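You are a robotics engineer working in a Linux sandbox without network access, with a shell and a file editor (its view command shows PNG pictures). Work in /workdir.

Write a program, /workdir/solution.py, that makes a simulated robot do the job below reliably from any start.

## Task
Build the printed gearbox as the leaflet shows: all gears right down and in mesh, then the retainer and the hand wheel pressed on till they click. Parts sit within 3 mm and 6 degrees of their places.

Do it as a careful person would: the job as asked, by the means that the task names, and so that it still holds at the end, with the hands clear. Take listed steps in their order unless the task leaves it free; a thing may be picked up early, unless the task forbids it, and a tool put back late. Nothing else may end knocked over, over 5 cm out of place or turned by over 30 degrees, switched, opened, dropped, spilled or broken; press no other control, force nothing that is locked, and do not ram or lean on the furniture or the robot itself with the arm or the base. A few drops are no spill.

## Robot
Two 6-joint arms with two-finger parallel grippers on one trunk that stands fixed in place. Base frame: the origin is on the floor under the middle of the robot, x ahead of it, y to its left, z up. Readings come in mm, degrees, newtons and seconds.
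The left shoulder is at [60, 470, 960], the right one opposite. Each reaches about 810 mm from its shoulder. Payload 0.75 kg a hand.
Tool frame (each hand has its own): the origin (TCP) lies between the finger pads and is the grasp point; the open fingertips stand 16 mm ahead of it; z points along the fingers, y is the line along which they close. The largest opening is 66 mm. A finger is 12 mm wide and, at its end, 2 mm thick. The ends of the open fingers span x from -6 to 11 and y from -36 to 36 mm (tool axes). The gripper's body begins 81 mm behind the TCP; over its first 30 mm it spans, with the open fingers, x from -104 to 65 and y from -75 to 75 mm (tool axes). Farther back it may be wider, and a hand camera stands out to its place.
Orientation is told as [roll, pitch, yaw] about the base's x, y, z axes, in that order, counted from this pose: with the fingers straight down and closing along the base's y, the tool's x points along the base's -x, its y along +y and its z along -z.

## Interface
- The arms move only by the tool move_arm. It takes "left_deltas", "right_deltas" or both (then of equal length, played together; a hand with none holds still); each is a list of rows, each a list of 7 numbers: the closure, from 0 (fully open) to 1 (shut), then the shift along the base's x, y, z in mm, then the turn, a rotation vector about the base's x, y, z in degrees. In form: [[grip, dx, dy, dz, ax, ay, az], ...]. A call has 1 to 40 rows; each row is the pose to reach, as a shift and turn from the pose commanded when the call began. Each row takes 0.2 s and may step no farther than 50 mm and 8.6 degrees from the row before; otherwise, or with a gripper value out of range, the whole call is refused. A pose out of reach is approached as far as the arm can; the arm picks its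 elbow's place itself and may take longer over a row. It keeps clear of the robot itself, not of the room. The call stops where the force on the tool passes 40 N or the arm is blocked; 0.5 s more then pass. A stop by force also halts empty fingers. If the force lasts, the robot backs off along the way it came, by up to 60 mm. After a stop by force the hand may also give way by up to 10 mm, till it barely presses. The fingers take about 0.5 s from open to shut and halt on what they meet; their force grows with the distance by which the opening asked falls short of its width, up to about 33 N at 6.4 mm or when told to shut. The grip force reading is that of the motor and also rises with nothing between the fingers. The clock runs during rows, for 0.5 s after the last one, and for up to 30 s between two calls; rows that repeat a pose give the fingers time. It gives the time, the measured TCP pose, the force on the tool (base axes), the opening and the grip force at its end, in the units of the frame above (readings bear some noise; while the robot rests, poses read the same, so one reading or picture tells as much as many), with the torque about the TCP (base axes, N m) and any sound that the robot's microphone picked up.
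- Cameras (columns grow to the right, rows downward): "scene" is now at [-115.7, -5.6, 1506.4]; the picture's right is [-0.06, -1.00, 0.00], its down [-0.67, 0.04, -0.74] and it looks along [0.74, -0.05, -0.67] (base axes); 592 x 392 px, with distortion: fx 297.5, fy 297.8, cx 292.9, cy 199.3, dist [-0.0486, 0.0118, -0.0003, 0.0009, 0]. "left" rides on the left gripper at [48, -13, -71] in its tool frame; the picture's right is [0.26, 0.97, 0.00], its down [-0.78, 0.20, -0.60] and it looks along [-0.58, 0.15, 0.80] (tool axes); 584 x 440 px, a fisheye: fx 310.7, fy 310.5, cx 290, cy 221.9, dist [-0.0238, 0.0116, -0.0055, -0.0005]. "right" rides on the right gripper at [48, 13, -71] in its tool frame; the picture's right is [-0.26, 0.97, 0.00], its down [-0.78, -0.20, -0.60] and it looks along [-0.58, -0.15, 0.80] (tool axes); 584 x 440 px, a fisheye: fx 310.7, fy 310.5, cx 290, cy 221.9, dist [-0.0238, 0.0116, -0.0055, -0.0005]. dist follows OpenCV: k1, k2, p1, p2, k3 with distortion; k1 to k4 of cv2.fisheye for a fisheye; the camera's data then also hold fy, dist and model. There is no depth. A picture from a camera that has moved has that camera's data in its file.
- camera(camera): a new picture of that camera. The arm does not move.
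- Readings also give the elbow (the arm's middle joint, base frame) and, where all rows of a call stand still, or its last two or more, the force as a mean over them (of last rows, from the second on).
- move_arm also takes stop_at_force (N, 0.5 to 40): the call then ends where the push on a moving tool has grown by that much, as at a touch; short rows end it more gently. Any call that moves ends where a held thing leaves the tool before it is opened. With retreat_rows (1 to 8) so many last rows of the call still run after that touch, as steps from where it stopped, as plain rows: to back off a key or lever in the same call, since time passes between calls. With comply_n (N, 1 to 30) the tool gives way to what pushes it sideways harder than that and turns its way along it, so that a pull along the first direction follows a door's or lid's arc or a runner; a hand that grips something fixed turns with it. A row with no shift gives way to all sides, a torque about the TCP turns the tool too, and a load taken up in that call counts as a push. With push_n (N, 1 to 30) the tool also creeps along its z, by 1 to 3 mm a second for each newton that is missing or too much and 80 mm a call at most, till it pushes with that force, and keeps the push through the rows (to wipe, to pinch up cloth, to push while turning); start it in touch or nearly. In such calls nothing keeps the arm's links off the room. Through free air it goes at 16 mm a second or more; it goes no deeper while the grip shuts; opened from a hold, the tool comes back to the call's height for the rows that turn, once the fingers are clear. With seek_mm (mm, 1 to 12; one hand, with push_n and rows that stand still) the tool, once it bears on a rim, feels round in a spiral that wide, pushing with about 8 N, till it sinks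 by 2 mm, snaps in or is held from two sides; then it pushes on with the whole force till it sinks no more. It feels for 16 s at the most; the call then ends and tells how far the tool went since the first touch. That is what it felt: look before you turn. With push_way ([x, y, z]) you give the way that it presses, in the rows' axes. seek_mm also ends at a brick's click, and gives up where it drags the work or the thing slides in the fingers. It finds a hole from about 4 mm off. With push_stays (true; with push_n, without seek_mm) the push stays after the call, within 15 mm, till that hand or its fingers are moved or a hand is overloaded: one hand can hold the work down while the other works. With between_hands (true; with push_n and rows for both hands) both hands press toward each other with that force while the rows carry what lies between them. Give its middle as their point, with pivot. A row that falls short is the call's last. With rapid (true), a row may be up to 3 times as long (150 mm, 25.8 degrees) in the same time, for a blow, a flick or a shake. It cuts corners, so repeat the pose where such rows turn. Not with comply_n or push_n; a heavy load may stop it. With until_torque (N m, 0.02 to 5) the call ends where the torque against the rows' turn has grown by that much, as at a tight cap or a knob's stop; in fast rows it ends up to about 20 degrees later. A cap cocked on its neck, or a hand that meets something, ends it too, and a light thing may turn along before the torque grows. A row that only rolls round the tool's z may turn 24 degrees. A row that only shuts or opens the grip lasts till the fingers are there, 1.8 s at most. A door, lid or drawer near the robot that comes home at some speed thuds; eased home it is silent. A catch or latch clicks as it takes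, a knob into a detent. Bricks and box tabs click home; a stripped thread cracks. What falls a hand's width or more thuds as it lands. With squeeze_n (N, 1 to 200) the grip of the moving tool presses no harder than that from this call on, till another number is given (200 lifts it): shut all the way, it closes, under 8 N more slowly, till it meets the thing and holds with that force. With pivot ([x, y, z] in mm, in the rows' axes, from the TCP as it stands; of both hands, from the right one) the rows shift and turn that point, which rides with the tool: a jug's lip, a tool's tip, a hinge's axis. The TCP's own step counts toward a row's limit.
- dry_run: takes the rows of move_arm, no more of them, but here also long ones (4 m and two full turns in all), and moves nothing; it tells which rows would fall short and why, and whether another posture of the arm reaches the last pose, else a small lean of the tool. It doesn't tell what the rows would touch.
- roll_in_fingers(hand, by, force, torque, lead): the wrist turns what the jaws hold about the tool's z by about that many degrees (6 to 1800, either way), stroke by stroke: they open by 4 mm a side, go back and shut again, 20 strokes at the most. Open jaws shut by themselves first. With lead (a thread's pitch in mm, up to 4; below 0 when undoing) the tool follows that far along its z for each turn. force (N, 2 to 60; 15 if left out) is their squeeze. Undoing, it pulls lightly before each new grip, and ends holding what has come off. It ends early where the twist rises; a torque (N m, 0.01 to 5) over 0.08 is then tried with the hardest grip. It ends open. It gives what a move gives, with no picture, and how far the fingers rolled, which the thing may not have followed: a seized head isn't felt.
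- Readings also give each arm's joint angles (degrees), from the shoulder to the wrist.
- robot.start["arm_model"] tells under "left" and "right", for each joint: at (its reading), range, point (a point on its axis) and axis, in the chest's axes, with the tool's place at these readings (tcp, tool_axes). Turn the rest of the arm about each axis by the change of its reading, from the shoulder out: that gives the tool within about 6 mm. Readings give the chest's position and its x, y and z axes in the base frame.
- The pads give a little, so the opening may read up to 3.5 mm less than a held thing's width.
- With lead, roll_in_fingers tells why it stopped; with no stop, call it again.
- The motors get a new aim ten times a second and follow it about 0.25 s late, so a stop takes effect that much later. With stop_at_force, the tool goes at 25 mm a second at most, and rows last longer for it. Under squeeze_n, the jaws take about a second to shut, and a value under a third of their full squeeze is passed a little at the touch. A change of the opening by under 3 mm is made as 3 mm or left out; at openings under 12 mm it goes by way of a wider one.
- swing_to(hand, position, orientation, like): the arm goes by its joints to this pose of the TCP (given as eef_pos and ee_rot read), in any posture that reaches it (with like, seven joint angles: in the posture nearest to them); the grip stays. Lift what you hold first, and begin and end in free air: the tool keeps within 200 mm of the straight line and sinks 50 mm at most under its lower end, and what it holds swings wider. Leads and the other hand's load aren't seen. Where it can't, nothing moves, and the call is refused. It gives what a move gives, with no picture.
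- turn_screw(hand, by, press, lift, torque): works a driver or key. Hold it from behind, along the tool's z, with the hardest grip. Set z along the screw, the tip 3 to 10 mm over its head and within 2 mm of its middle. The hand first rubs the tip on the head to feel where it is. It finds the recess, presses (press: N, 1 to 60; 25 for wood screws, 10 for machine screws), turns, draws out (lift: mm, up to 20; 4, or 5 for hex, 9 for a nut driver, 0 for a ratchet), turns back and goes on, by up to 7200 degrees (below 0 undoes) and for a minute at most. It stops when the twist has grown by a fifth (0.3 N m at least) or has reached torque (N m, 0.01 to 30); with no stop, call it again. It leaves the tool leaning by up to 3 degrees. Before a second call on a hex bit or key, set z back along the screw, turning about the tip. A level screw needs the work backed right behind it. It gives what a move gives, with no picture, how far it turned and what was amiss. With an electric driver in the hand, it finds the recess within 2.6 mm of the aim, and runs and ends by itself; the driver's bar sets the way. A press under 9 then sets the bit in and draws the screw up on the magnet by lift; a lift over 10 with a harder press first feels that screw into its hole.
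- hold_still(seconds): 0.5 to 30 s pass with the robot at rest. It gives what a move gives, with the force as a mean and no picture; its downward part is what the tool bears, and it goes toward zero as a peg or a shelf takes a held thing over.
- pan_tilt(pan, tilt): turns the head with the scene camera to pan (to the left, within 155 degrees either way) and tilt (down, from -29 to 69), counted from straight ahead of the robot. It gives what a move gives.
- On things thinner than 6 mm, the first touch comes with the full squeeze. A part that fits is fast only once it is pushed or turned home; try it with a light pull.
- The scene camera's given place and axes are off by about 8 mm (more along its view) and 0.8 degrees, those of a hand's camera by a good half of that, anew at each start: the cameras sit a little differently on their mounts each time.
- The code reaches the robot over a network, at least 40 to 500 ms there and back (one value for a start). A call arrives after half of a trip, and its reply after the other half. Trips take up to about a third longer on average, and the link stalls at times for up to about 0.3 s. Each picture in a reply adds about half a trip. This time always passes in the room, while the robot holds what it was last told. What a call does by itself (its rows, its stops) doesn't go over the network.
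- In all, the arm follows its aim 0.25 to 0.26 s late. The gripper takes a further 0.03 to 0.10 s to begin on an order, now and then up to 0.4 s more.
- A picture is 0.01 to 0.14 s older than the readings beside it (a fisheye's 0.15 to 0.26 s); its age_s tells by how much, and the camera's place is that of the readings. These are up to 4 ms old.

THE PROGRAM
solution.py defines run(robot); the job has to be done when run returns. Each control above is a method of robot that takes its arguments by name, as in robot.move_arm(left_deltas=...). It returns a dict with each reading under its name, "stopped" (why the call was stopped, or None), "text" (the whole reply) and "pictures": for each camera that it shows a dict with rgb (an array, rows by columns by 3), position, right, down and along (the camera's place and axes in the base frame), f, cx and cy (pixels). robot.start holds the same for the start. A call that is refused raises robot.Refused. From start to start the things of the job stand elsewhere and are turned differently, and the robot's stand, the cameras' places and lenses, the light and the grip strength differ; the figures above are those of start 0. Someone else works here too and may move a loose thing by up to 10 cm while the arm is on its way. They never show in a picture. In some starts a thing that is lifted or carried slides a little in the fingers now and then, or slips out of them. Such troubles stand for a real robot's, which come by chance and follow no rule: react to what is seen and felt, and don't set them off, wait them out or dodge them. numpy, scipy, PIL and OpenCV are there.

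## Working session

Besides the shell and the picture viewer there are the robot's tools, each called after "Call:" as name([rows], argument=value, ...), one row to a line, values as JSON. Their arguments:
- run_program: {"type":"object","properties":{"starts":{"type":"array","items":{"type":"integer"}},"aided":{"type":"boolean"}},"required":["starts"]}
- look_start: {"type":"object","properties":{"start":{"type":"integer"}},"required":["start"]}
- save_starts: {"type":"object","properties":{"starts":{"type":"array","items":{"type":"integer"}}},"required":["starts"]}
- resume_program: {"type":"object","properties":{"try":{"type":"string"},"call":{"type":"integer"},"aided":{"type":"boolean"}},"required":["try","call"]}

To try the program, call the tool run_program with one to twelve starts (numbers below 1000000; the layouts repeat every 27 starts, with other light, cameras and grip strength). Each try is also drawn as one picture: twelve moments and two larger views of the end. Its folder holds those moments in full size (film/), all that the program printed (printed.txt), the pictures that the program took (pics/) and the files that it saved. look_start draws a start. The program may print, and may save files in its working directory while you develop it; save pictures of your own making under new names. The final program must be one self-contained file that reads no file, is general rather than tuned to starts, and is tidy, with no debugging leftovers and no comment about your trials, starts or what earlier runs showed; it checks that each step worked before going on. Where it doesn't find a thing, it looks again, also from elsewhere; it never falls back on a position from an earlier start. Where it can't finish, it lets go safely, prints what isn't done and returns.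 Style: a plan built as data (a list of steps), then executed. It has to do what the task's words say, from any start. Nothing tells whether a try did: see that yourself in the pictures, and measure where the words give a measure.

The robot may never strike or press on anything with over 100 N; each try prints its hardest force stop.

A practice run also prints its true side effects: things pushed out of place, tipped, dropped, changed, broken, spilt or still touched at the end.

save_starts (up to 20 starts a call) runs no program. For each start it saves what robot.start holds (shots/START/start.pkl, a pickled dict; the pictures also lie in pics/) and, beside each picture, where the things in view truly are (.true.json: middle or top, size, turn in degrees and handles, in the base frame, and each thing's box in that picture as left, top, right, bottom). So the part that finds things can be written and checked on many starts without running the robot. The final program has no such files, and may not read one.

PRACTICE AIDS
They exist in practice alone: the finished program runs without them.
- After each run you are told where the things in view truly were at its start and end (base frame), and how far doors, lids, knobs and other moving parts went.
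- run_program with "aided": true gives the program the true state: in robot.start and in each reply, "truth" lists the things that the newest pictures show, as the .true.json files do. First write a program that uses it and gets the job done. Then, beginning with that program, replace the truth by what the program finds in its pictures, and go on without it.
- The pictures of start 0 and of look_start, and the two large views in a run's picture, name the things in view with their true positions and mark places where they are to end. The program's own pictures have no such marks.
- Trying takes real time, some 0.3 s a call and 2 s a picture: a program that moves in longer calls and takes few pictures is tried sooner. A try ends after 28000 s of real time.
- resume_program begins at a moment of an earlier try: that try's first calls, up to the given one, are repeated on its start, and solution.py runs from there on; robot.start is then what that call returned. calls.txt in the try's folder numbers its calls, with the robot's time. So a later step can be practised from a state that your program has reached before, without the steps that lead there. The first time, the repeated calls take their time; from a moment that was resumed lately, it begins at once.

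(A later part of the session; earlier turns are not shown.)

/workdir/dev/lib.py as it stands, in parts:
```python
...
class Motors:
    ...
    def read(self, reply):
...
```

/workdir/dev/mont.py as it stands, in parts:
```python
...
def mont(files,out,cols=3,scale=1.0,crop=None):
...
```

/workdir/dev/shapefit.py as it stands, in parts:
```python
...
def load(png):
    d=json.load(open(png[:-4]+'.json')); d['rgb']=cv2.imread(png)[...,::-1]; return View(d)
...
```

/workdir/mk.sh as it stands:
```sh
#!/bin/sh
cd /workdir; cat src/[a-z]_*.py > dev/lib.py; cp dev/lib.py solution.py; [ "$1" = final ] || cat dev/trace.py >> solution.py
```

```bash
cd /workdir && cat src/g_bench.py
```

```text
# ---------------------------------------------------------------- the bench


@dataclass(eq=False)
class Part(Body):
    kind: Kind = None
    seat: np.ndarray = None  # where it has been put home
    score: float = 0.0
    far: float = np.inf  # from how far away it was last measured

    @property
    def middle(self):
        return apply(self.pose, self.shape.middle)


def tilt_of(pose):
    return angle_between(pose[:3, 2], UP)


def yaw_of(pose):
    return bearing(swing(pose[:3, 2], UP) @ pose[:3, 0])


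def colour_share(view, likeness, body, others=()):
    """The share of the body in sight that has its colour, and the share of it that is in sight."""
    local = apply(body.local(view), body.shape.skin[:: len(body.shape.skin) // 400 + 1])
    pixels = view.project(local)
    free = view.shows(pixels) & ~view.hidden(local, [*view.fingers, *others])
    return (float(view.sample(likeness, pixels[free][None]).mean()) if free.any() else 0.0), float(free.mean())


class Bench:
    """What is known of the base, the board and the parts."""

    def __init__(self, base_pose):
        self.base = Body(BASE.shape, base_pose)
        self.board = Body(BOARD, base_pose)
        self.parts = []

    def loose(self, kind=None):
        return [p for p in self.parts if p.seat is None and kind in (None, p.kind)]

    def placed(self, kind=None):
        return [p for p in self.parts if p.seat is not None and kind in (None, p.kind)]

    def floor(self, points, margin=0.0):
        on_board = (np.abs(apply(inverse(self.board.pose), points)[..., :2]) < BOARD_SIZE[:2] / 2 + margin).all(-1)
        return self.board.pose[2, 3] - BOARD_SIZE[2] * ~on_board

    def support(self, point):
        on_base = np.linalg.norm((point - self.base.pose[:3, 3])[:2]) < 58
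        return self.base.pose[2, 3] + PLATE if on_base else self.floor(point)

    def seats(self, kind):
        """The free places of a kind, the farthest from the robot first."""
        spots = [PIN_CIRCLE * direction(120 * k) for k in range(3)] if kind is PLANET else [np.zeros(3)]
        spots = [apply(self.base.pose, spot + UP * kind.seat) for spot in spots]
        return sorted((s for s in spots if all(np.linalg.norm(s - p.seat) > 10 for p in self.placed(kind))), key=lambda s: -s[0])

    def phase(self, kind):
        """The yaw, up to its symmetry, at which a part fits in with the others; None if any will do."""
        yaw = yaw_of(self.base.pose)
        if kind is PLANET:
            return 2 * yaw + 15 - yaw_of(self.placed(SUN)[0].pose)
        if kind is RING:
            teeth = [direction(36 * (yaw + 5 + wrap(yaw_of(p.pose) - yaw, 30) / 3)) for p in self.placed(PLANET)]
            return bearing(np.sum(teeth, axis=0)) / 36
        return yaw if kind is RETAINER else None

    def likeness(self, view):
        """The colour maps of a picture, less the fingers, the placed parts and all that lies beyond the work."""
        pixels = np.stack(np.meshgrid(*[np.arange(1.5, n, 4) for n in view.size]), -1).reshape(-1, 2)
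        spot = apply(inverse(self.board.pose), view.on_level(pixels, self.board.pose[2, 3] + 25))
        rays = view.ray(pixels) @ view.pose[:3, :3] * 1500
        off = (spot[:, 0] > 170) | (spot[:, 0] < -340) | (np.abs(spot[:, 1]) > 400) | view.hidden(rays, view.fingers)
        grid = (-1, len(np.arange(1.5, view.size[0], 4)))

        def spread(mask):
            return cv2.resize(cv2.dilate(mask.reshape(grid).astype(np.float32), np.ones((2, 2))), view.size)

        maps, usable = colour_maps(view, view.white), 1 - spread(off)
        return {kind: maps[kind.colour] * usable * (1 - spread(view.hidden(rays, self.placed(kind)))) for kind in KINDS}

    def survey(self, view, kinds=KINDS, busy=None):
        """Brings the loose parts of these kinds up to date with a picture."""
        maps, eye = self.likeness(view), view.pose[:3, 3]
        for kind in kinds:
            known = [p for p in self.loose(kind) if p is not busy]
            room = kind.count - len(self.placed(kind)) - (busy is not None and busy.kind is kind)
            found = []
            for peak in colour_peaks(view, maps[kind], kind.shape, self.board.pose[2, 3], self.board.pose[:3, 3], 420)[: 2 * room + 1 if room else 0]:
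                far = np.linalg.norm(peak - eye)
                same = next((p for p in known if np.linalg.norm((p.middle - peak)[:2]) < 30), None)
                if far > 480 or any(np.linalg.norm((p.middle - peak)[:2]) < 22 for p in found):
                    continue
                if same and same.far < 0.85 * far and colour_share(view, maps[kind], same)[0] > 0.6:
                    continue
                others = [Body(p.shape, p.pose, used=False) for p in [self.base, *self.parts] if getattr(p, "kind", None) is not kind]
                body, score = identify(view, maps[kind], kind.shape, peak, self.support, others)
                if score > 0.5 and all(np.linalg.norm(p.pose[:3, 3] - body.pose[:3, 3]) > 20 for p in found):
                    found.append(Part(kind.shape, body.pose, kind=kind, score=score, far=far))
            for part in known:
                share, in_sight = colour_share(view, maps[kind], part, [p for p in self.parts if p.kind is not kind])
                gone = in_sight > 0.6 and share < 0.25 and np.linalg.norm(part.middle - eye) < 480
                if not gone and all(np.linalg.norm(p.middle - part.middle) > 22 for p in found):
                    part.score *= 0.98
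                    found.append(part)
            found.sort(key=lambda p: -p.score)
            self.parts = [p for p in self.parts if p not in known] + found[:room]


class Room:
    """What a hand and its load have to keep clear of."""

    AMPLE = 14.0

    def __init__(self, bench, skip=None):
        self.bench = bench
        points = np.vstack([apply(b.pose, b.shape.skin) for b in [bench.base, *bench.parts] if b is not skip])
        self.tree, self.top = cKDTree(points), points[:, 2].max()

    def over_floor(self, points):
        """Height over the board or table; beside and behind the board, taller things are allowed for."""
        x, y, z = np.moveaxis(apply(inverse(self.bench.board.pose), points), -1, 0)
        beyond = np.minimum(np.maximum(310 - np.abs(y), z - 125), np.maximum(165 + 0.15 * z - x, z - 260))
        return np.minimum(points[..., 2] - self.bench.floor(points, 2) + 1.5, beyond)

    def gap(self, pose, cloud):
        points, margins = apply(pose, cloud[0]), cloud[1]
        low = points[:, 2] < self.top + self.AMPLE
        things = self.tree.query(points[low], distance_upper_bound=self.AMPLE + 5)[0] - margins[low]
        return min((self.over_floor(points) - margins).min(), things.min(initial=self.AMPLE))


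# ---------------------------------------------------------------- planning a move

HEADINGS = np.arange(0, 360, 5.0)
LEANS = np.arange(-85, 86, 5.0)


@dataclass(eq=False)
class Move:
    """How a hand takes a part and where it lets go of it."""

    cost: float
    hand: Hand
    part: Part
    hold: np.ndarray  # the part's pose in the tool's frame
    opening: float
    goal: np.ndarray
    home: bool  # else the part is only set down, to be taken anew

    @property
    def grasp(self):
        return self.part.pose @ inverse(self.hold)


@functools.cache
def grasps(kind):
    """Tool poses in the part's frame, by heading and by style (lean and side), and each style's lean."""
    styles = [(lean, side) for lean in LEANS for side in ((1, -1) if kind.grip_radius else (0,))]
    poses = []
    for lean, side in styles:
        slope = np.sin(np.radians(lean))
        tip = np.array([kind.grip_depth * slope * min(1, 45 / max(abs(lean), 1)), side * kind.grip_radius, kind.grip_floor + 5 * abs(slope)])
        poses.append(frame(leaning(0, lean), tip - leaning(0, lean) @ TIP))
    return np.array([frame(turn(z=h)) @ np.array(poses) for h in HEADINGS]), np.array([lean for lean, _ in styles])


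def before(grasp):
    """Where a hand waits and looks before it goes in to this grasp."""
    result = grasp.copy()
    closing = grasp[..., :3, 1]
    result[..., :3, 3] += 26 * unit(UP - closing * closing[..., 2:]) - 18 * grasp[..., :3, 2]
    return result


def crowding(gap, least):
    return np.inf if gap < least else 1.5 * max(0.0, 1 - (gap - least) / 7) ** 2


def release_height(room, tool, kind):
    """How far short of its place a part has to be let go for the fingers to stay clear, and their gap there."""
    cloud = hand_cloud(kind.width + 5)
    for drop in (0, 4, 8, 12, 16, 20) if kind is PLANET else (0,):
        gap = min(room.gap(shifted(tool, UP * (drop + rise)), cloud) for rise in (0, 12, 28))
        if gap > 2:
            break
    return drop, gap


class Planner:
    """Chooses the hand, the grasp and, where one grasp won't do, a spot to set the part down."""

    HULL = np.vstack([HAND_BODY.corners, FINGER_SOLIDS[0][:4]])

    def __init__(self, bench, hands):
        self.bench, self.hands = bench, hands

    def reach_costs(self, hand, room, tools, others):
        costs = np.maximum(strain(hand.solve(tools)), strain(hand.solve(others)))
        corners = tools[..., None, :3, 3] + self.HULL @ np.swapaxes(tools[..., :3, :3], -1, -2)
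        return np.where(room.over_floor(corners).min(-1) > 2, costs, np.inf)

    def best(self, hand, part, spot, home, limit=np.inf):
        """The best move of this part to this spot with one grasp, if there is one that costs less than the limit."""
        kind, room = part.kind, Room(self.bench, part)
        poses, leans = grasps(kind)
        phase = self.bench.phase(kind) if home else None
        picks, places = spun(part.pose, -(phase or 0)) @ poses, frame(at=spot) @ poses
        rise = UP * (kind.entries[0] - kind.seat + 12 if home else 25)
        pick_cost = self.reach_costs(hand, room, picks, before(picks)) + 3 * picks[..., 2, 1] ** 2
        pick_cost += np.minimum(np.abs(hand.solve(before(picks)) - hand.q).max(-1), 40) / 100
        place_cost = self.reach_costs(hand, room, places, shifted(places, rise))
        place_cost += ((np.abs(leans) - 33) / 30) ** 2 + np.where(leans >= 15, 0, np.inf if home else 0.5)
        index = np.arange(len(HEADINGS))
        turns = (index[None] - index[:, None]) * 5
        pair_cost = np.where(turns % (5 if phase is None else kind.shape.period) == 0, np.abs(wrap(turns)) / 400, np.inf)
        openings, tested = {}, set()
        while True:
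            total = pick_cost[:, None] + place_cost[None] + pair_cost[..., None]
            k, h, style = np.unravel_index(total.argmin(), total.shape)
            if not total[k, h, style] < limit:
                return None
            if (k, style) not in openings:
                cost, openings[k, style] = self.pick_crowding(room, part, picks[k, style])
                pick_cost[k, style] += cost
            elif (h, style) not in tested:
                drop, gap = release_height(room, places[h, style], kind)
                place_cost[h, style] += crowding(gap, 2) + drop / 10 if home or not drop else np.inf
                tested.add((h, style))
            else:
                hold = inverse(picks[k, style]) @ part.pose
                return Move(total[k, h, style], hand, part, hold, openings[k, style], places[h, style] @ hold, home)

    @staticmethod
    def pick_crowding(room, part, tool):
        options = []
        for spare, cost in ((22, 0), (14, 0.3), (8, 0.9)):
            cloud = hand_cloud(part.kind.width + spare)
            own = (part.shape.tree.query(apply(inverse(part.pose) @ tool, cloud[0]), distance_upper_bound=8)[0] - cloud[1]).min()
            gap = min(room.gap(tool, cloud), room.gap(before(tool), cloud)) if own > 0.8 else 0
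            options.append((cost + crowding(gap, 2.5), part.kind.width + spare))
            if options[-1][0] < cost + 0.3:
                break
        return min(options)

    def direct(self, parts, seat, limit=np.inf):
        best = None
        for hand, part in itertools.product(self.hands, parts):
            best = self.best(hand, part, seat, True, best.cost if best else limit) or best
        return best

    def free_spots(self, part):
        """Level spots with room all round for a part, the nearest to the base first."""
        bench, radius = self.bench, np.linalg.norm(part.shape.skin[:, :2], axis=1).max()
        spots = apply(bench.board.pose, block(np.arange(-250, 100, 25.0), np.arange(-225, 226, 25.0), [0]))
        spots[:, 2] = bench.floor(spots)
        level = bench.floor(spots, radius + 10) == bench.floor(spots, -radius - 6)
        things = cKDTree(Room(bench, part).tree.data[:, :2])
        spots = spots[level & (things.query(spots[:, :2])[0] > radius + 22)]
        return spots[np.argsort(np.linalg.norm(spots - bench.base.pose[:3, 3], axis=1))]

    def by_way_of(self, part, seat, limit=np.inf):
        """The best move of a part to a spot from which one more grasp takes it home."""
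        best, good = None, 0
        for spot in self.free_spots(part):
            for hand in self.hands:
                move = self.best(hand, part, spot, False, best.cost if best else limit)
                if move:
                    start, part.pose = part.pose, move.goal
                    onward = self.direct([part], seat, (best.cost if best else limit) - move.cost)
                    part.pose = start
                    if onward:
                        move.cost += onward.cost
                        best = move
            good += best is not None
            if good > 25:
                break
        return best

    def choose(self, kind, parts):
        seat = self.bench.seats(kind)[0]
        best = self.direct(parts, seat)
        if best is None or best.cost > 5:
            for part in parts:
                best = self.by_way_of(part, seat, best.cost - 2 * best.home if best else np.inf) or best
        return best
```

```bash
cd /workdir && cat src/h_job.py; cat dev/trace.py
```

```text
# ---------------------------------------------------------------- the work

PARK = {side: frame(leaning(-25 * sign, 15), [390, 340 * sign, 1000]) for side, sign in (("left", 1), ("right", -1))}
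FIRST_LOOKS = [(330, 0, 15), (250, 35, 25), (230, -30, 25), (215, 0, 38)]  # distance, heading off the arm's line, lean


def find_base(view, near, within, levels):
    """The base's pose, as far as this picture tells it."""
    likeness, best, best_score = colour_maps(view, view.white)[BASE.colour], None, 0.5
    for level in levels:
        for peak in colour_peaks(view, likeness, BASE.shape, level, near, within)[:3]:
            body, score = identify(view, likeness, BASE.shape, peak, lambda _: level, [], upright_only=True)
            if score > best_score:
                best, best_score = body, score
    return best


def calibrate(hands, sightings, base_pose):
    """Finds the joints' offsets and the base's pose from sightings (hand, joint readings, base in the camera's frame)."""
    mounts = [hand.mount for hand in hands]
    doubt = np.r_[30, 30, 30, 10, np.tile([0.4, 0.7, 0.7, 2, 2, 2, 0.4, 0.4, 0.4, 0.4, 0.4, 0.4], len(hands))]

    def unpack(x):
        for hand, mount, own in zip(hands, mounts, x[4:].reshape(-1, 12)):
            hand.offsets, hand.mount = own[:6], twist(own[6:]) @ mount
        return frame(turn(z=yaw_of(base_pose) + x[3]), base_pose[:3, 3] + x[:3])

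    def misses(x):
        base = unpack(x)
        gaps = np.array([difference(hand.tool_at(q) @ hand.mount @ seen, base) for hand, q, seen in sightings])
        gaps[:, 5] = wrap(gaps[:, 5], 120)
        return np.r_[(gaps / [0.8, 0.8, 0.8, 0.3, 0.3, 0.3]).ravel(), x / doubt]

    return unpack(least_squares(misses, np.zeros(len(doubt)), loss="soft_l1", f_scale=2, x_scale=doubt).x)


class Job:
    def __init__(self, robot):
        self.robot = robot
        self.hands = [Hand(robot, side) for side in ("left", "right")]
        self.bench = self.planner = None

    # getting about

    def travel(self, hand, goal):
        """Takes the hand to a pose by the lowest way that is clear."""
        for other in self.hands:
            if other is not hand and np.linalg.norm(other.tool[:3, 3] - PARK[other.side][:3, 3]) > 40:
                self.carry(other, PARK[other.side])
        self.carry(hand, goal)

    def carry(self, hand, goal):
        hand.drift = np.eye(4)
        room, start = Room(self.bench, hand.part), hand.tool
        points, margins = hand_cloud(round(hand.opening))
        if hand.part:
            load = apply(hand.hold, hand.part.shape.skin[::3])
            points, margins = np.vstack([points, load]), np.r_[margins, np.zeros(len(load))]
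        low, high = sorted([start[2, 3], goal[2, 3]])
        for level in [None, *np.arange(low + 15, high, 25), *(high + np.array([0, 12, 25, 40, 60, 85, 120]))]:
            ups, downs = [[shifted(p, UP * (z - p[2, 3])) for z in np.linspace(p[2, 3], max(level or 0, p[2, 3]), 4)] for p in (start, goal)]
            path = hand.solve(np.array(ups + downs[::-1]))
            path[:4] += hand.q - path[0]
            steps = int(np.linalg.norm(ups[-1][:3, 3] - downs[-1][:3, 3]) / 12 + np.abs(path[3] - path[4]).max() / 5) + 2
            across = (hand.tool_at(q) for q in np.linspace(path[3], path[4], steps))
            if path[:, 2].min() > 16 and all(room.gap(pose, (points, margins)) > 9 for pose in across):
                keep = np.abs(np.diff(path, axis=0)).max(1) > 1e-3
                if keep.any() and not hand.follow(list(path[1:][keep]), 28):
                    raise Trouble(f"the {hand.side} arm met something on its way")
                return
        raise Trouble(f"no clear way for the {hand.side} arm")

    def viewpoint(self, hand, point, far, heading, lean, height):
        """The reachable pose nearest to the wish from which the hand sees a point, its fingertips this high over it."""
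        options = []
        for turned, leaned, farther in itertools.product((0, -15, 15, -30, 30), (0, -10, 10, 20), (0, 25, 50, 90)):
            pose = hand.aiming(point, far + farther, bearing(point - hand.shoulder) + heading + turned, lean + leaned)
            if apply(pose, TIP)[2] > point[2] + height:
                options.append((strain(hand.solve(pose)) + abs(turned) / 30 + abs(leaned) / 20 + farther / 60, len(options), pose))
        if not options or min(options)[0] == np.inf:
            raise Trouble(f"the {hand.side} hand can't get a view")
        return min(options)[2]

    # looking

    def get_bearings(self):
        """Finds the base, learns how the arms and their cameras truly stand, and notes where the parts are."""
        for hand in self.hands:
            hand.set_opening(WIDEST)
            hand.swing(hand.solve(PARK[hand.side]))
        self.bench = Bench(self.spot_base())
        self.planner = Planner(self.bench, self.hands)
        sightings, views = [], []
        for hand in self.hands:
            own = []
            for far, heading, lean in FIRST_LOOKS:
                self.travel(hand, self.viewpoint(hand, self.bench.base.pose[:3, 3], far, heading * hand.outward, lean, 105))
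                own.append((hand, hand.q, hand.look()))
            mounts = []
            for _, q, view in own:
                view.pose = hand.mount
                mounts.append(fit_mount(view, hand.opening))
            good = [untwist(inverse(hand.mount) @ m) for m, sharp in mounts if sharp > 0.85 * max(s for _, s in mounts)]
            hand.mount = hand.mount @ twist(np.median(good, axis=0))
            for _, q, view in own:
                view.pose, view.fingers = hand.tool_at(q) @ hand.mount, hand.fingers()
                base = find_base(view, self.bench.base.pose[:3, 3], 70, [self.bench.base.pose[2, 3]])
                if base:
                    base.doubt = (10, 10, 10, 5, 5, 5)
                    fit(view, [base])
                    base.pose = spun(base.pose, wrap(yaw_of(base.pose), 120) - yaw_of(base.pose))
                    sightings.append((hand, q, base.local(view)))
            views += own
            if sum(s[0] is hand for s in sightings) < 2:
                raise Trouble(f"the {hand.side} hand doesn't see the base")
        hand, q, seen = sightings[0]
        self.bench.base.pose = self.bench.board.pose = calibrate(self.hands, sightings, hand.tool_at(q) @ hand.mount @ seen)
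        for hand, q, view in views:
            view.pose, view.fingers = hand.tool_at(q) @ hand.mount, hand.fingers()
            self.anchor(view)
        for _, _, view in views[:: len(FIRST_LOOKS)]:
            self.bench.board.doubt = (6, 6, 0.01, 0.01, 0.01, 1)
            fit(view, [self.bench.board], None, (8, 6, 4, 3, 2))
        for _, _, view in views:
            self.bench.survey(view)

    def spot_base(self):
        for tilt in (None, 45, 55, 35):
            if tilt:
                self.robot.pan_tilt(pan=0, tilt=tilt)
            view = View(self.robot.camera(camera="scene")["pictures"]["scene"])
            view.white = white_of(view)
            base = find_base(view, np.array([500.0, 0, 0]), 300, (720, 750, 780))
            if base:
                return frame(at=base.pose[:3, 3])
        raise Trouble("the base is not to be seen")

    def anchor(self, view, load=None):
        """Corrects the camera's pose by the base and the placed parts; tells whether they showed well enough."""
        guess, placed = view.pose, self.bench.placed()
        for part in placed:
            part.doubt = (0.1, 0.1, 0.3, 0.1, 0.1, 3)
        fixed = [self.bench.base, *placed]
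        poses = [b.pose for b in fixed]
        shades = [Body(load.shape, load.pose, held=True, used=False)] if load else []
        for reaches in ((6, 5, 4, 3, 2, 1.5, 1.2, 1.2), (14, 12, 10, 8, 6, 4, 3, 2, 1.5, 1.2)):
            fit(view, fixed + shades, (3, 3, 3, 0.6, 0.6, 0.6), reaches)
            seen = sum(b.seen for b in fixed)
            if seen > 80 and sum(b.match * b.seen for b in fixed) / seen > 0.33:
                for part, pose in zip(placed, poses[1:]):
                    part.pose = frame(turn(z=yaw_of(part.pose)), pose[:3, 3])
                return True
            view.pose = guess
            for body, pose in zip(fixed, poses):
                body.pose = pose
        return False

    def search(self, kind):
        """Looks over the board and the table before it till the parts of this kind are all found."""
        for (x, y), lean in itertools.product(((-20, 150), (-20, -150), (-140, 120), (-140, -120), (0, 0), (-60, 260), (-60, -260)), (20,)):
            if len(self.bench.loose(kind)) + len(self.bench.placed(kind)) == kind.count:
                return
            point = apply(self.bench.board.pose, np.array([x, y, 0.0]))
            hand = min(self.hands, key=lambda h: np.linalg.norm(point - h.shoulder))
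            hand.set_opening(WIDEST)
            self.travel(hand, self.viewpoint(hand, point, 260, 0, lean, 130))
            self.bench.survey(hand.look())

    def weigh_up(self, hand, view, thorough):
        """Measures how the part sits in the fingers."""
        part, start = hand.part, inverse(hand.mount) @ hand.hold
        likeness = colour_maps(view, view.white)[part.kind.colour]
        pivots = [inverse(hand.mount) @ frame(at=TIP) @ frame(turn(y=a)) @ frame(at=-TIP) @ hand.hold for a in (0, -9, 9, -20, 20)]
        spins = (0, -10, 10) if part.shape.period == 30 else (0, -3.3, 3.3)
        tried = []
        for guesses, reaches in (([start], (4, 3, 2, 1.5, 1.2, 1.2)), ([spun(p, s) for p in pivots for s in spins], (10, 8, 6, 4, 3, 2, 1.5, 1.2))):
            for guess in guesses:
                tried.append(Body(part.shape, guess, (3, 3, 3, 5, 5, 5), held=True))
                fit(view, [tried[-1]], None, reaches)
            best = max(tried, key=lambda b: b.match)
            if not thorough and best.match > 0.85 * part.score:
                break
        if hand.opening < part.kind.width - 7 or colour_share(view, likeness, best)[0] < 0.45 or best.match < 0.2:
            raise Trouble(f"the {part.kind.name} is not in the fingers")
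        hand.hold, part.score = hand.mount @ best.pose, best.match
        return best

    def sight(self, hand, thorough=False):
        """One picture of the held part over the base; gives the part's pose."""
        view = hand.look()
        if self.anchor(view, self.weigh_up(hand, view, thorough)):
            hand.drift = view.pose @ inverse(hand.tool @ hand.mount) @ hand.drift
        hand.part.pose = hand.tool @ hand.hold
        return hand.part.pose

    # handling

    def approach(self, kind):
        """Plans the next move, and brings the hand before its part with the part freshly measured."""
        fresh = None
        for _ in range(7):
            if not self.bench.loose(kind):
                self.search(kind)
            move = self.planner.choose(kind, [fresh] if fresh else self.bench.loose(kind))
            if move is None and fresh:
                move = self.planner.choose(kind, self.bench.loose(kind))
            if move is None:
                raise Trouble(f"no way to take the {kind.name}")
            hand, wait = move.hand, before(move.grasp)
            gap = difference(wait, hand.tool)
            if move.part is fresh and np.linalg.norm(gap[:3]) < 30 and np.linalg.norm(gap[3:]) < 25:
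                return move
            if hand.opening < move.opening - 1:
                hand.set_opening(move.opening)
            self.travel(hand, wait)
            expected = move.part.middle
            move.part.far = np.inf
            self.bench.survey(hand.look(), [kind])
            fresh = next((p for p in self.bench.loose(kind) if p.far < 220 and np.linalg.norm(p.middle - expected) < 25), None)
            if fresh is None:
                self.bench.parts = [p for p in self.bench.parts if p is not move.part]
                self.search(kind)
        raise Trouble(f"the {kind.name} doesn't stay where it is seen")

    def take(self, move):
        hand, part = move.hand, move.part
        hand.set_opening(move.opening)
        hand.move(before(move.grasp), 20)
        hand.move(move.grasp, 12)
        for _ in range(4):
            view, start = hand.look(), part.pose
            part.doubt = (3, 3, 3, *[0.5 if tilt_of(start) < 4 else 4] * 2, 4)
            fit(view, [part], None, (8, 6, 4, 3, 2, 1.5, 1.2))
            if part.match < 0.2 or colour_share(view, colour_maps(view, view.white)[part.kind.colour], part)[0] < 0.5:
                hand.move(before(hand.tool))
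                raise Trouble(f"the {part.kind.name} is not between the fingers")
            miss = (apply(inverse(hand.tool) @ move.grasp, TIP) - TIP) @ hand.tool[:3, :3].T
            if np.abs(miss).max() < 1.1:
                break
            hand.nudge(move.grasp, apply(hand.tool, TIP))
        hand.hold = inverse(hand.tool) @ part.pose
        hand.hold[1, 3] -= apply(hand.hold, apply(inverse(move.hold), TIP))[1]
        hand.set_opening(max(part.kind.width - 8, 0), 6)
        hand.part = part
        hand.move(shifted(hand.tool, UP * 22), 8)
        self.weigh_up(hand, hand.look(), True)

    def goal_for(self, move):
        """The held part's pose at its place: upright, in phase, and with the tool headed as planned."""
        hand, kind = move.hand, move.part.kind
        yaw = bearing((move.goal @ inverse(move.hold))[:3, 1]) - bearing(inverse(hand.hold)[:3, 1])
        phase = self.bench.phase(kind) if move.home else None
        return frame(turn(z=yaw if phase is None else yaw + wrap(phase - yaw, kind.shape.period)), move.goal[:3, 3])

    def steer(self, move, height, speed=4.0, free=True):
        """Moves the held part to this height over its place."""
        hand = move.hand
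        hand.nudge(shifted(self.goal_for(move), UP * height) @ inverse(hand.hold), (hand.tool @ hand.hold)[:3, 3], speed, free)

    def miss(self, move):
        return difference(self.sight(move.hand), self.goal_for(move))

    def thread(self, move):
        """Lowers the part over its place, lining it up before each thing that it has to fit."""
        hand, kind = move.hand, move.part.kind
        levels = [entry - kind.seat for entry in kind.entries]
        self.travel(hand, shifted(self.goal_for(move), UP * (levels[0] + 12)) @ inverse(hand.hold))
        miss = self.miss(move)
        drop, _ = release_height(Room(self.bench, move.part), self.goal_for(move) @ inverse(hand.hold), kind)
        for level in [level for level in levels if level > drop + 3]:
            for attempt in range(6):
                for height in (4, 3.5, 3, 3, 3):
                    self.steer(move, level + height, free=level == levels[0])
                    miss = self.miss(move)
                    if np.linalg.norm(miss[:2]) < 0.7 and np.linalg.norm(miss[3:]) < 1.5:
                        break
                self.steer(move, level - 4.5, 2, False)
                miss = self.miss(move)
                if miss[2] < level - 2:
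                    break
            else:
                raise Trouble(f"the {kind.name} doesn't go on")
        self.steer(move, drop, free=False)
        return self.miss(move)

    def press(self, hand, point):
        """Presses straight down, harder and harder, till it clicks; tells whether it did."""
        rest, aim, clicked = hand.force.copy(), hand.aim.copy(), False
        for force in (6, 11, 16, 21, 26, 30, 33):
            moved = hand.bear(np.clip(hand.force - rest * 0 - UP * force, -8, 8) * [0.7, 0.7, 1], point)
            clicked = "click" in hand.reply["text"]
            if clicked or not moved:
                break
        hand.bear(hand.force * 0.8, point)
        return clicked

    def let_go(self, hand):
        part, hand.part = hand.part, None
        hand.set_opening(part.kind.width + 5)
        hand.move(shifted(hand.tool, UP * 45), 12)

    def install(self, kind):
        for _ in range(6):
            move = self.approach(kind)
            hand, part = move.hand, move.part
            self.take(move)
            if move.home:
                self.thread(move)
                if kind.clicks:
                    self.press(hand, part.pose[:3, 3])
                    self.miss(move)
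                part.pose, part.seat = self.goal_for(move), move.goal[:3, 3]
                self.let_go(hand)
                self.anchor(hand.look())
                return
            self.travel(hand, shifted(self.goal_for(move), UP * 22) @ inverse(hand.hold))
            self.weigh_up(hand, hand.look(), False)
            self.steer(move, -1, free=False)
            part.pose, part.far = self.goal_for(move), np.inf
            self.let_go(hand)

    def park(self):
        for hand in self.hands:
            self.carry(hand, PARK[hand.side])


PLAN = [
    ("find the base and the parts", Job.get_bearings, ()),
    ("sun gear onto the centre pin", Job.install, (SUN,)),
    ("first planet gear onto a tall pin", Job.install, (PLANET,)),
    ("second planet gear onto a tall pin", Job.install, (PLANET,)),
    ("third planet gear onto a tall pin", Job.install, (PLANET,)),
    ("ring gear round the planets", Job.install, (RING,)),
    ("retainer pressed on till it clicks", Job.install, (RETAINER,)),
    ("hand wheel pressed on till it clicks", Job.install, (WHEEL,)),
    ("hands clear", Job.park, ()),
]


def run(robot):
    job = Job(robot)
    for number, (_, action, arguments) in enumerate(PLAN):
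        try:
            action(job, *arguments)
        except (Trouble, robot.Refused) as trouble:
            print(f"Stopped: {trouble}. Not done: {'; '.join(step[0] for step in PLAN[number:])}.")
            return
    print("The gearbox is built.")


# ======== development tracing
import pickle, time, traceback, os
np.set_printoptions(suppress=True, linewidth=220, precision=1)
_LOG = open('trace.txt', 'w'); _N = [0]; _JOB = [None]; _T0 = time.time(); _PICS = [0]; _CALLS = [0]; _STATES = []
def _log(*a):
    print(f'[{_CALLS[0]} {time.time()-_T0:.0f}s]', *a, file=_LOG, flush=True)
def _draw(view, bodies, name):
    im = cv2.resize((((view.rgb[..., ::-1] / 255) ** 0.75) * 255).astype(np.uint8), None, fx=2, fy=2, interpolation=cv2.INTER_CUBIC)
    for b in bodies:
        i = edges_in_sight(view, b, bodies, 3000)
        for u, v in view.project(apply(b.local(view), b.shape.point[i])): im[int(2*v+1), int(2*u+1)] = (255, 0, 255) if b.held else (0, 0, 255)
    cv2.imwrite(f'ov_{_CALLS[0]:03d}_{name}.jpg', im[:640, 200:1000], [cv2.IMWRITE_JPEG_QUALITY, 92])
def _wrap(cls, name, after=None, before_=None):
    f = getattr(cls, name)
    def g(*a, **k):
        if before_: before_(*a, **k)
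        try: r = f(*a, **k)
        except Trouble as e:
            _log('TROUBLE in', name, e); raise
        if after: after(r, *a, **k)
        return r
    setattr(cls, name, g)
def _pp(p): return f'{p.kind.name[:6]} {p.pose[:3,3]} tilt {tilt_of(p.pose):.0f} yaw {yaw_of(p.pose):.0f} s{p.score:.2f} d{p.far:.0f}'
_VIEW = [None]; _LASTQ = [None]
def _look(r, h): _VIEW[0] = r; _STATES.append((_CALLS[0], h.side, r.pose.copy(), h.mount.copy(), h.opening, h.white, None if h.part is None else (h.part.kind.name, h.hold.copy()), _JOB[0].bench.base.pose.copy(), _JOB[0].bench.board.pose.copy(), [(p.kind.name, p.pose.copy(), p.seat) for p in _JOB[0].bench.parts]))
_wrap(Hand, 'look', _look)
_wrap(Job, '__init__', lambda r, j, rb: _JOB.__setitem__(0, j))
def _bear(r, j):
    _log('base', j.bench.base.pose[:3, 3], round(yaw_of(j.bench.base.pose), 2), 'board', j.bench.board.pose[:3, 3], *[(h.side, h.offsets, h.mount[:3, 3]) for h in j.hands])
    for p in j.bench.parts: _log('  ', _pp(p))
_wrap(Job, 'get_bearings', _bear)
_wrap(Job, 'spot_base', lambda r, j: _log('spot', r[:3, 3]))
def _hl(t): return f'hd {bearing(t[:3,1])-90:.0f} ln {angle_between(t[:3,2],-UP):.0f}'
_wrap(Planner, 'choose', lambda m, *a: _log('plan', m and f'{m.hand.side} {_pp(m.part)} cost {m.cost:.1f} pick {_hl(m.grasp)} open {m.opening:.0f} -> {"home" if m.home else "spot"} {m.goal[:3,3]} {_hl(m.goal@inverse(m.hold))} q {m.hand.solve(m.goal@inverse(m.hold)).round()}'))
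def _weigh(r, j, h, view, th):
    if th: _log('held', h.part.kind.name, f'm{r.match:.2f}', 'open', h.opening, 'change', untwist(inverse(_LASTQ[0]) @ h.hold), 'tip in part', apply(inverse(h.hold), TIP)); _draw(view, [r], 'held')
_wrap(Job, 'weigh_up', _weigh, lambda j, h, v, t: _LASTQ.__setitem__(0, h.hold.copy()))
def _miss(r, j, m):
    h = m.hand; b = j.bench
    _log('  miss', r, f'm{h.part.score:.2f} b{b.base.match:.2f}/{b.base.seen}', *[f'{p.match:.2f}' for p in b.placed()], 'F', h.force, 'slip', untwist(inverse(_LASTQ[0]) @ h.hold))
    _draw(_VIEW[0], [b.base, *b.placed(), Body(h.part.shape, inverse(h.mount) @ h.hold, held=True)], 'miss')
_wrap(Job, 'miss', _miss)
_wrap(Job, 'steer', None, lambda j, m, h, *a, **k: _log(f' steer {h:.1f}'))
_wrap(Job, 'take'); _wrap(Job, 'approach'); _wrap(Job, 'carry')
_wrap(Hand, 'bear', lambda r, h, f, p: _log('  bear', f, '->', h.force, h.tool[:3, 3]))
_wrap(Job, 'search', None, lambda j, k: _log('search', k.name))
class _Robot:
    def __init__(s, r): s.r = r; s.start = r.start; s.Refused = r.Refused
    def __getattr__(s, n):
        def f(**k):
            _CALLS[0] += 1
            o = getattr(s.r, n)(**k)
            extra = [l for l in o['text'].split('\n') if not l.startswith(('t:', 'left_', 'right_', 'chest', 'head', 'left joints', 'right joints', 'stops so far'))]
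            if n != 'camera' and extra: _log('SAID', extra)
            return o
        return f
_run = run
def run(robot):
    try: _run(_Robot(robot))
    except Exception: traceback.print_exc(file=_LOG); traceback.print_exc()
    pickle.dump(_STATES, open('states.pkl', 'wb')); _LOG.flush()
```

```bash
cd /workdir && python - <<'E'
import pickle
s=pickle.load(open('shots/3/start.pkl','rb'))
print(s.keys())
import json
print(open('shots/3/pics/000_scene.true.json').read()[:1500])
E
./mk.sh; ls runs
```

```text
dict_keys(['stopped', 'text', 't', 'left_eef_pos', 'left_ee_rot', 'left_wrist_force', 'left_wrist_torque', 'left_opening', 'left_grasp_force', 'left_joint angles', 'left_elbow', 'right_eef_pos', 'right_ee_rot', 'right_wrist_force', 'right_wrist_torque', 'right_opening', 'right_grasp_force', 'right_joint angles', 'right_elbow', 'chest position', 'chest axes', 'head pan, tilt', 'pictures', 'arm_model'])
{"time_s": 0.0, "things": [{"name": "sun gear", "centre": [437.0, 183.0, 779.0], "size": [34.0, 34.0, 58.0], "yaw": 179.0, "tilt": 0, "foot_top_z": [750.0, 808.0], "box": [207, 246, 219, 262]}, {"name": "planet gear", "centre": [405.0, -97.0, 752.0], "size": [34.0, 34.0, 24.0], "yaw": 91.0, "tilt": 0, "foot_top_z": [740.0, 764.0], "box": [296, 251, 308, 262]}, {"name": "planet gear", "centre": [472.0, -205.0, 762.0], "size": [34.0, 34.0, 24.0], "yaw": -73.0, "tilt": 0, "foot_top_z": [750.0, 774.0], "box": [326, 230, 336, 240]}, {"name": "planet gear", "centre": [628.0, -115.0, 762.0], "size": [34.0, 34.0, 24.0], "yaw": -56.0, "tilt": 0, "foot_top_z": [750.0, 774.0], "box": [293, 201, 302, 210]}, {"name": "ring gear", "centre": [606.0, 140.0, 757.0], "size": [108.0, 108.0, 14.0], "yaw": -78.0, "tilt": 0, "foot_top_z": [750.0, 764.0], "box": [213, 204, 244, 229]}, {"name":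 "three-armed retainer", "centre": [600.0, -206.0, 763.0], "size": [100.0, 86.0, 26.0], "yaw": -70.0, "tilt": 0, "foot_top_z": [750.0, 775.0], "box": [316, 199, 340, 221]}, {"name": "hand wheel", "centre": [503.0, 115.0, 759.0], "size": [34.0, 34.0, 19.0], "yaw": 8.0, "tilt": 0, "foot_top_z": [750.0, 769.0], "box": [229, 233, 240, 243]}, {"name": "gearbox base", "centre": [555.0, -10.0, 771.0], "size": [122.0, 122.0, 42.0], "yaw": -90.0, "tilt": 0, "foot_top_z": [750.0, 792.0], "box": [253, 209, 289, 237]}, {"name": "gearbox kit board", "centre": [550.0, -10.0, 745.0], "size": [540.0, 250.0, 10.0], "yaw": -90.
002_start1
004_start0
005_start0
006_start20
006_start3
007_start20
007_start3
008_start20
008_start3
```

Call:
run_program(starts=[3], aided=true)

```text
start 3: the program ran to its end; ended at 199 s after 96 calls; force stops 0; side effects: gb planet0 is still touched; picture: runs/009_start3/film.png
truly, at the start (base frame, mm): sun gear middle [437.0, 183.0, 779.0], turned 179.0 degrees; planet gear middle [405.0, -97.0, 752.0], turned 91.0 degrees; planet gear middle [472.0, -205.0, 762.0], turned -73.0 degrees; planet gear middle [628.0, -115.0, 762.0], turned -56.0 degrees; ring gear middle [606.0, 140.0, 757.0], turned -78.0 degrees; three-armed retainer middle [600.0, -206.0, 763.0], turned -70.0 degrees; hand wheel middle [503.0, 115.0, 759.0], turned 8.0 degrees; gearbox base middle [555.0, -10.0, 771.0], turned -90.0 degrees; gearbox kit board middle [550.0, -10.0, 745.0], turned -90.0 degrees; folded teal t-shirt middle [522.0, -450.0, 792.0], turned -90.0 degrees; teal t-shirt middle [565.0, 474.0, 779.0], its own corners (two of the hem, then the upper outer ends) [[560.0, 393.0, 746.0], [542.0, 469.0, 745.0], [663.0, 490.0, 745.0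], [492.0, 413.0, 747.0]], the middle of its top edge [618.0, 564.0, 745.0], 17% lying open; folded teal t-shirt middle [533.0, -451.0, 771.0], turned -89.0 degrees; washing tub middle [575.0, 465.0, 770.0], turned 0.0 degrees; folded teal t-shirt middle [525.0, -447.0, 750.0], turned -91.0 degrees
truly, at the end (base frame, mm): sun gear middle [557.0, -11.0, 789.0], turned 152.0 degrees; planet gear middle [587.0, -9.0, 808.0], turned 72.0 degrees; planet gear middle [472.0, -205.0, 762.0], turned -73.0 degrees; planet gear middle [628.0, -115.0, 762.0], turned -56.0 degrees; ring gear middle [606.0, 140.0, 757.0], turned -78.0 degrees; three-armed retainer middle [600.0, -206.0, 763.0], turned -70.0 degrees; hand wheel middle [503.0, 115.0, 759.0], turned 8.0 degrees; gearbox base middle [556.0, -11.0, 771.0], turned -90.0 degrees; gearbox kit board middle [550.0, -10.0, 745.0], turned -90.0 degrees; gearbox leaflet middle [814.0, -5.0, 873.0], turned -92.0 degrees; teal t-shirt middle [565.0, 474.0, 779.0], its own corners (two of the hem, then the upper outer ends) [[560.0, 393.0, 746.0], [542.0, 469.0, 745.0], [663.0, 490.0, 745.0], [492.0, 413.0, 747.0]], the middle of its top edge [618.0, 564.0, 745.0], 17% lying open; washing tub middle [575.0, 465.0, 770.0], turned 0.0 degrees; folded teal t-shirt middle [522.0, -450.0, 792.0], turned -90.0 degrees; folded teal t-shirt middle [525.0, -447.0, 750.0], turned -91.0 degrees; folded teal t-shirt middle [533.0, -451.0, 771.0], turned -89.0 degrees
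Stopped: the planet gear is not in the fingers. Not done: first planet gear onto a tall pin; second planet gear onto a tall pin; third planet gear onto a tall pin; ring gear round the planets; retainer pressed on till it clicks; hand wheel pressed on till it clicks; hands clear.
```

```bash
cd /workdir/runs/009_start3 && cat trace.txt | cut -c1-260; ls
```

```text
[5 6s] spot [555.6 -19.4 745.2]
[22 50s] plan left sun ge [432.4 176.6 762.8] tilt 42 yaw -1 s0.86 d246 cost 0.6 pick hd -87 ln 4 open 34 -> home [555.7  -6.1 757.8] hd -50 ln 40 q [-43.  55.  57. -11.  28.  15.]
[25 64s] search sun gear
[28 70s] plan left sun ge [435.6 186.8 755.3] tilt 0 yaw -2 s0.81 d202 cost 0.6 pick hd -7 ln 40 open 34 -> home [555.7  -6.1 757.8] hd -40 ln 40 q [-45.  55.  57.   6.  28. -10.]
[30 76s] plan left sun ge [437.4 185.4 750.7] tilt 1 yaw 28 s0.85 d141 cost 0.2 pick hd -7 ln 41 open 34 -> home [555.7  -6.1 757.8] hd -40 ln 40 q [-45.  55.  57.   6.  28. -10.]
[43 90s] held sun gear m0.57 open 10.4 change [ 0.8 -0.2  0.4  0.6 -0.4 -0.3] tip in part [ 4.5 -2.8 40.1]
[45 96s]   miss [-2.4  3.5 21.   1.   1.8 -0.3] m0.57 b0.72/654 F [-1.6  1.5  1. ] slip [-0.2 -0.1 -0.4  0.3  1.3  0.2]
[45 96s]  steer 19.3
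[47 98s]   miss [-0.6 -0.4 19.6 -0.1  0.5 -0. ] m0.58 b0.68/661 F [-1.   0.2  1.2] slip [-0.1 -0.   0.1 -0.1 -0.1  0.1]
[47 99s]  steer 18.8
[49 101s]   miss [-0.3 -0.1 18.9  0.1  0.4  0.1] m0.58 b0.68/659 F [-0.3  1.3  1.6] slip [-0.  -0.   0.   0.   0.1  0.1]
[49 101s]  steer 10.8
[51 107s]   miss [-0.1 -0.5 17.1  0.9  1.6 -0. ] m0.60 b0.69/654 F [-1.2  2.2  7.7] slip [-2.1  1.1  0.2  1.2  2.2  2.3]
[51 107s]  steer 19.3
[53 111s]   miss [-0.5  0.  16.5  0.6  0.7 -0.4] m0.60 b0.68/652 F [ 5.2 -3.8 -2.6] slip [-0.5  0.3  0.   0.3  0.6  0.4]
[53 111s]  steer 10.8
[55 115s]   miss [-0.6 -0.2 16.2  0.2  0.4 -0.2] m0.60 b0.67/652 F [ 1.5 -2.2  1.3] slip [-0.2  0.2 -0.2  0.5  0.7  1.6]
[55 115s]  steer 19.3
[57 118s]   miss [-0.4 -0.4 17.1  0.2  0.6 -0.1] m0.61 b0.67/644 F [ 5.4 -4.5 -3.1] slip [ 0.1 -0.1 -0.1  0.3  0.5  0.1]
[57 118s]  steer 10.8
[59 122s]   miss [-0.6  0.4 14.5 -0.9 -0.8 -0.5] m0.60 b0.67/657 F [ 3.6 -4.7 -1.2] slip [-0.1  0.   0.2 -0.4 -0.4  0. ]
[59 123s]  steer 19.3
[61 126s]   miss [-1.2 -0.9 19.7 -0.3 -0.3 -0.2] m0.60 b0.68/632 F [ 0.2 -0.3 -1.5] slip [-0.1  0.   0.  -0.  -0.1  0. ]
[61 126s]  steer 18.8
[63 128s]   miss [-0.6 -0.2 20.  -0.1 -0.1 -0.2] m0.60 b0.69/619 F [ 0.9 -0.2 -1.4] slip [ 0.1 -0.  -0.1  0.1  0.2 -0.2]
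[63 128s]  steer 10.8
[65 134s]   miss [ 0.6 -0.3 16.9  0.1  0.1  0.2] m0.59 b0.68/638 F [-6.7  7.3  6.4] slip [ 0.  -0.  -0.1  0.4  0.6  0.2]
[65 134s]  steer 19.3
[67 138s]   miss [ 0.4 -0.2 16.9  0.6  0.1  0.2] m0.60 b0.68/638 F [-4.9  4.   4.2] slip [-0.2  0.2  0.   0.   0.   0.1]
[67 138s]  steer 10.8
[69 145s]   miss [ 0.4 -0.2 16.6  1.4  1.3  0.1] m0.60 b0.68/635 F [-2.7  1.4  6.2] slip [-0.6  0.8 -0.1  1.4  1.3  1.1]
[69 145s]  steer 19.3
[71 148s]   miss [-0.7 -0.  17.1 -0.1  0.  -0.1] m0.61 b0.67/627 F [ 4.1 -4.9 -2.5] slip [-0.9  0.7  0.3 -0.2 -0.3  0.6]
[71 148s]  steer 10.8
[73 154s]   miss [-0.6  0.6 10.1  0.3  0.4  0.3] m0.56 b0.68/651 F [-3.7  3.4  2. ] slip [-0.   0.  -0.   0.1  0.2 -0.1]
[73 154s]  steer 0.0
[75 160s]   miss [-0.5  0.6  2.6  0.4  0.6  0.1] m0.50 b0.67/687 F [-1.   1.2  6. ] slip [ 0.2 -0.1 -0.2  0.3  0.6 -0.4]
[78 179s] plan right planet [ 473.8 -200.3  750.7] tilt 0 yaw 16 s0.92 d270 cost 4.2 pick hd 12 ln 45 open 38 -> home [585.7  -5.9 757.8] hd 10 ln 45 q [ 49.  66.  43. -44.  43.  67.]
[81 194s] search planet gear
[81 206s] plan right planet [406.9 -93.6 739.9] tilt 0 yaw 31 s0.90 d234 cost 3.9 pick hd 26 ln 45 open 38 -> home [585.7  -5.9 757.8] hd 10 ln 45 q [ 49.  66.  43. -44.  43.  67.]
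[83 225s] plan right planet [405.6 -94.  740.6] tilt 0 yaw 31 s0.88 d117 cost 3.8 pick hd 26 ln 45 open 38 -> home [585.7  -5.9 757.8] hd 10 ln 45 q [ 49.  66.  43. -44.  43.  67.]
[92 242s] held planet gear m0.56 open 14.5 change [-0.3  0.2  1.  -0.2 -3.6 -0.3] tip in part [ 5.2 -0.5 16.3]
[94 250s]   miss [-4.6 -1.4 38.4 -0.9  5.1  2.6] m0.47 b0.76/372 0.48 F [0.5 1.2 1.6] slip [-0.6  0.1 -0.4  0.6  4.6  0.6]
[94 250s]  steer 36.4
[96 253s] TROUBLE in weigh_up the planet gear is not in the fingers
[96 253s] TROUBLE in miss the planet gear is not in the fingers
calls.txt
film
film.png
ov_043_held.jpg
ov_045_miss.jpg
ov_047_miss.jpg
ov_049_miss.jpg
ov_051_miss.jpg
ov_053_miss.jpg
ov_055_miss.jpg
ov_057_miss.jpg
ov_059_miss.jpg
ov_061_miss.jpg
ov_063_miss.jpg
ov_065_miss.jpg
ov_067_miss.jpg
ov_069_miss.jpg
ov_071_miss.jpg
ov_073_miss.jpg
ov_075_miss.jpg
ov_092_held.jpg
ov_094_miss.jpg
pics
printed.txt
solution.py
states.pkl
trace.txt
```

View /workdir/runs/009_start3/film.png

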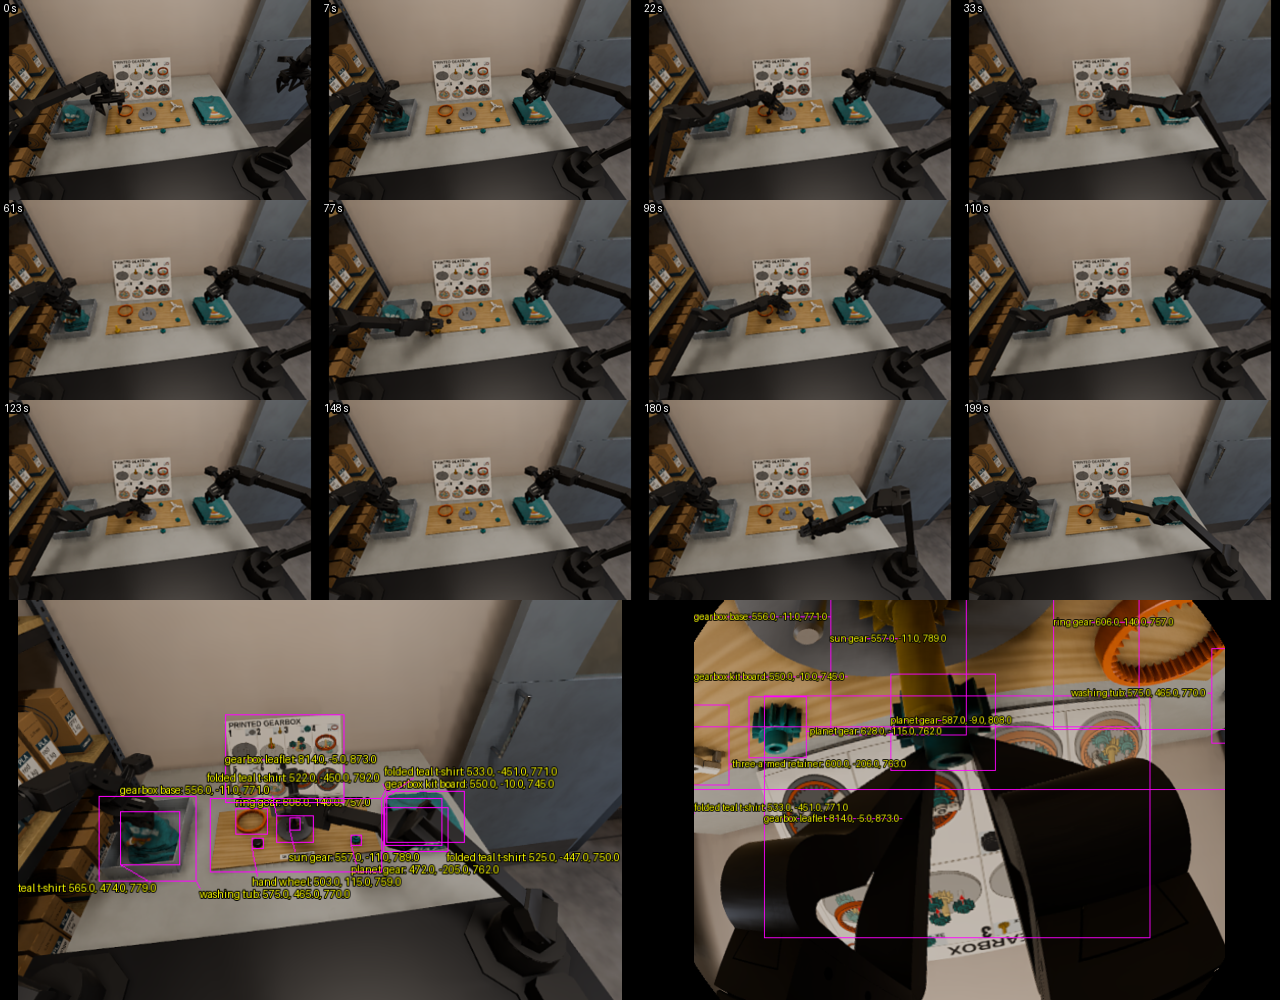

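```bash
cd /workdir && cat dev/mont.py; python -c "
import sys; sys.path.insert(0,'dev')
from mont import mont
r='runs/009_start3/'
mont([r+'ov_043_held.jpg',r+'ov_049_miss.jpg',r+'ov_075_miss.jpg',r+'ov_094_miss.jpg'],'v/m.png',2,1.0)
"; ls runs/009_start3/pics | head -50
```

```text
import sys, cv2, numpy as np, os
def mont(files,out,cols=3,scale=1.0,crop=None):
    ims=[]
    for f in files:
        im=cv2.imread(f) if isinstance(f,str) else f
        if crop: im=im[crop[1]:crop[3],crop[0]:crop[2]]
        im=cv2.resize(im,None,fx=scale,fy=scale,interpolation=cv2.INTER_CUBIC if scale>1 else cv2.INTER_AREA)
        if isinstance(f,str): cv2.putText(im,os.path.basename(f)[:-4],(4,14),0,0.5,(0,255,255),1)
        ims.append(im)
    h=max(i.shape[0] for i in ims); w=max(i.shape[1] for i in ims)
    ims=[cv2.copyMakeBorder(i,0,h-i.shape[0],0,w-i.shape[1],0) for i in ims]
    while len(ims)%cols: ims.append(np.zeros_like(ims[0]))
    cv2.imwrite(out,np.vstack([np.hstack(ims[i:i+cols]) for i in range(0,len(ims),cols)]))
if __name__=='__main__':
    out,cols,scale=sys.argv[1:4]; mont(sys.argv[4:],out,int(cols),float(scale))
000_left.json
000_left.png
000_right.json
000_right.png
000_scene.json
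000_scene.png
006_scene.json
006_scene.png
008_left.json
008_left.png
011_left.json
011_left.png
013_left.json
013_left.png
016_left.json
016_left.png
020_right.json
020_right.png
023_right.json
023_right.png
025_right.json
025_right.png
028_right.json
028_right.png
032_left.json
032_left.png
036_left.json
036_left.png
039_left.json
039_left.png
044_left.json
044_left.png
046_left.json
046_left.png
048_left.json
048_left.png
050_left.json
050_left.png
054_left.json
054_left.png
057_left.json
057_left.png
059_left.json
059_left.png
061_left.json
061_left.png
064_left.json
064_left.png
066_left.json
066_left.png
```

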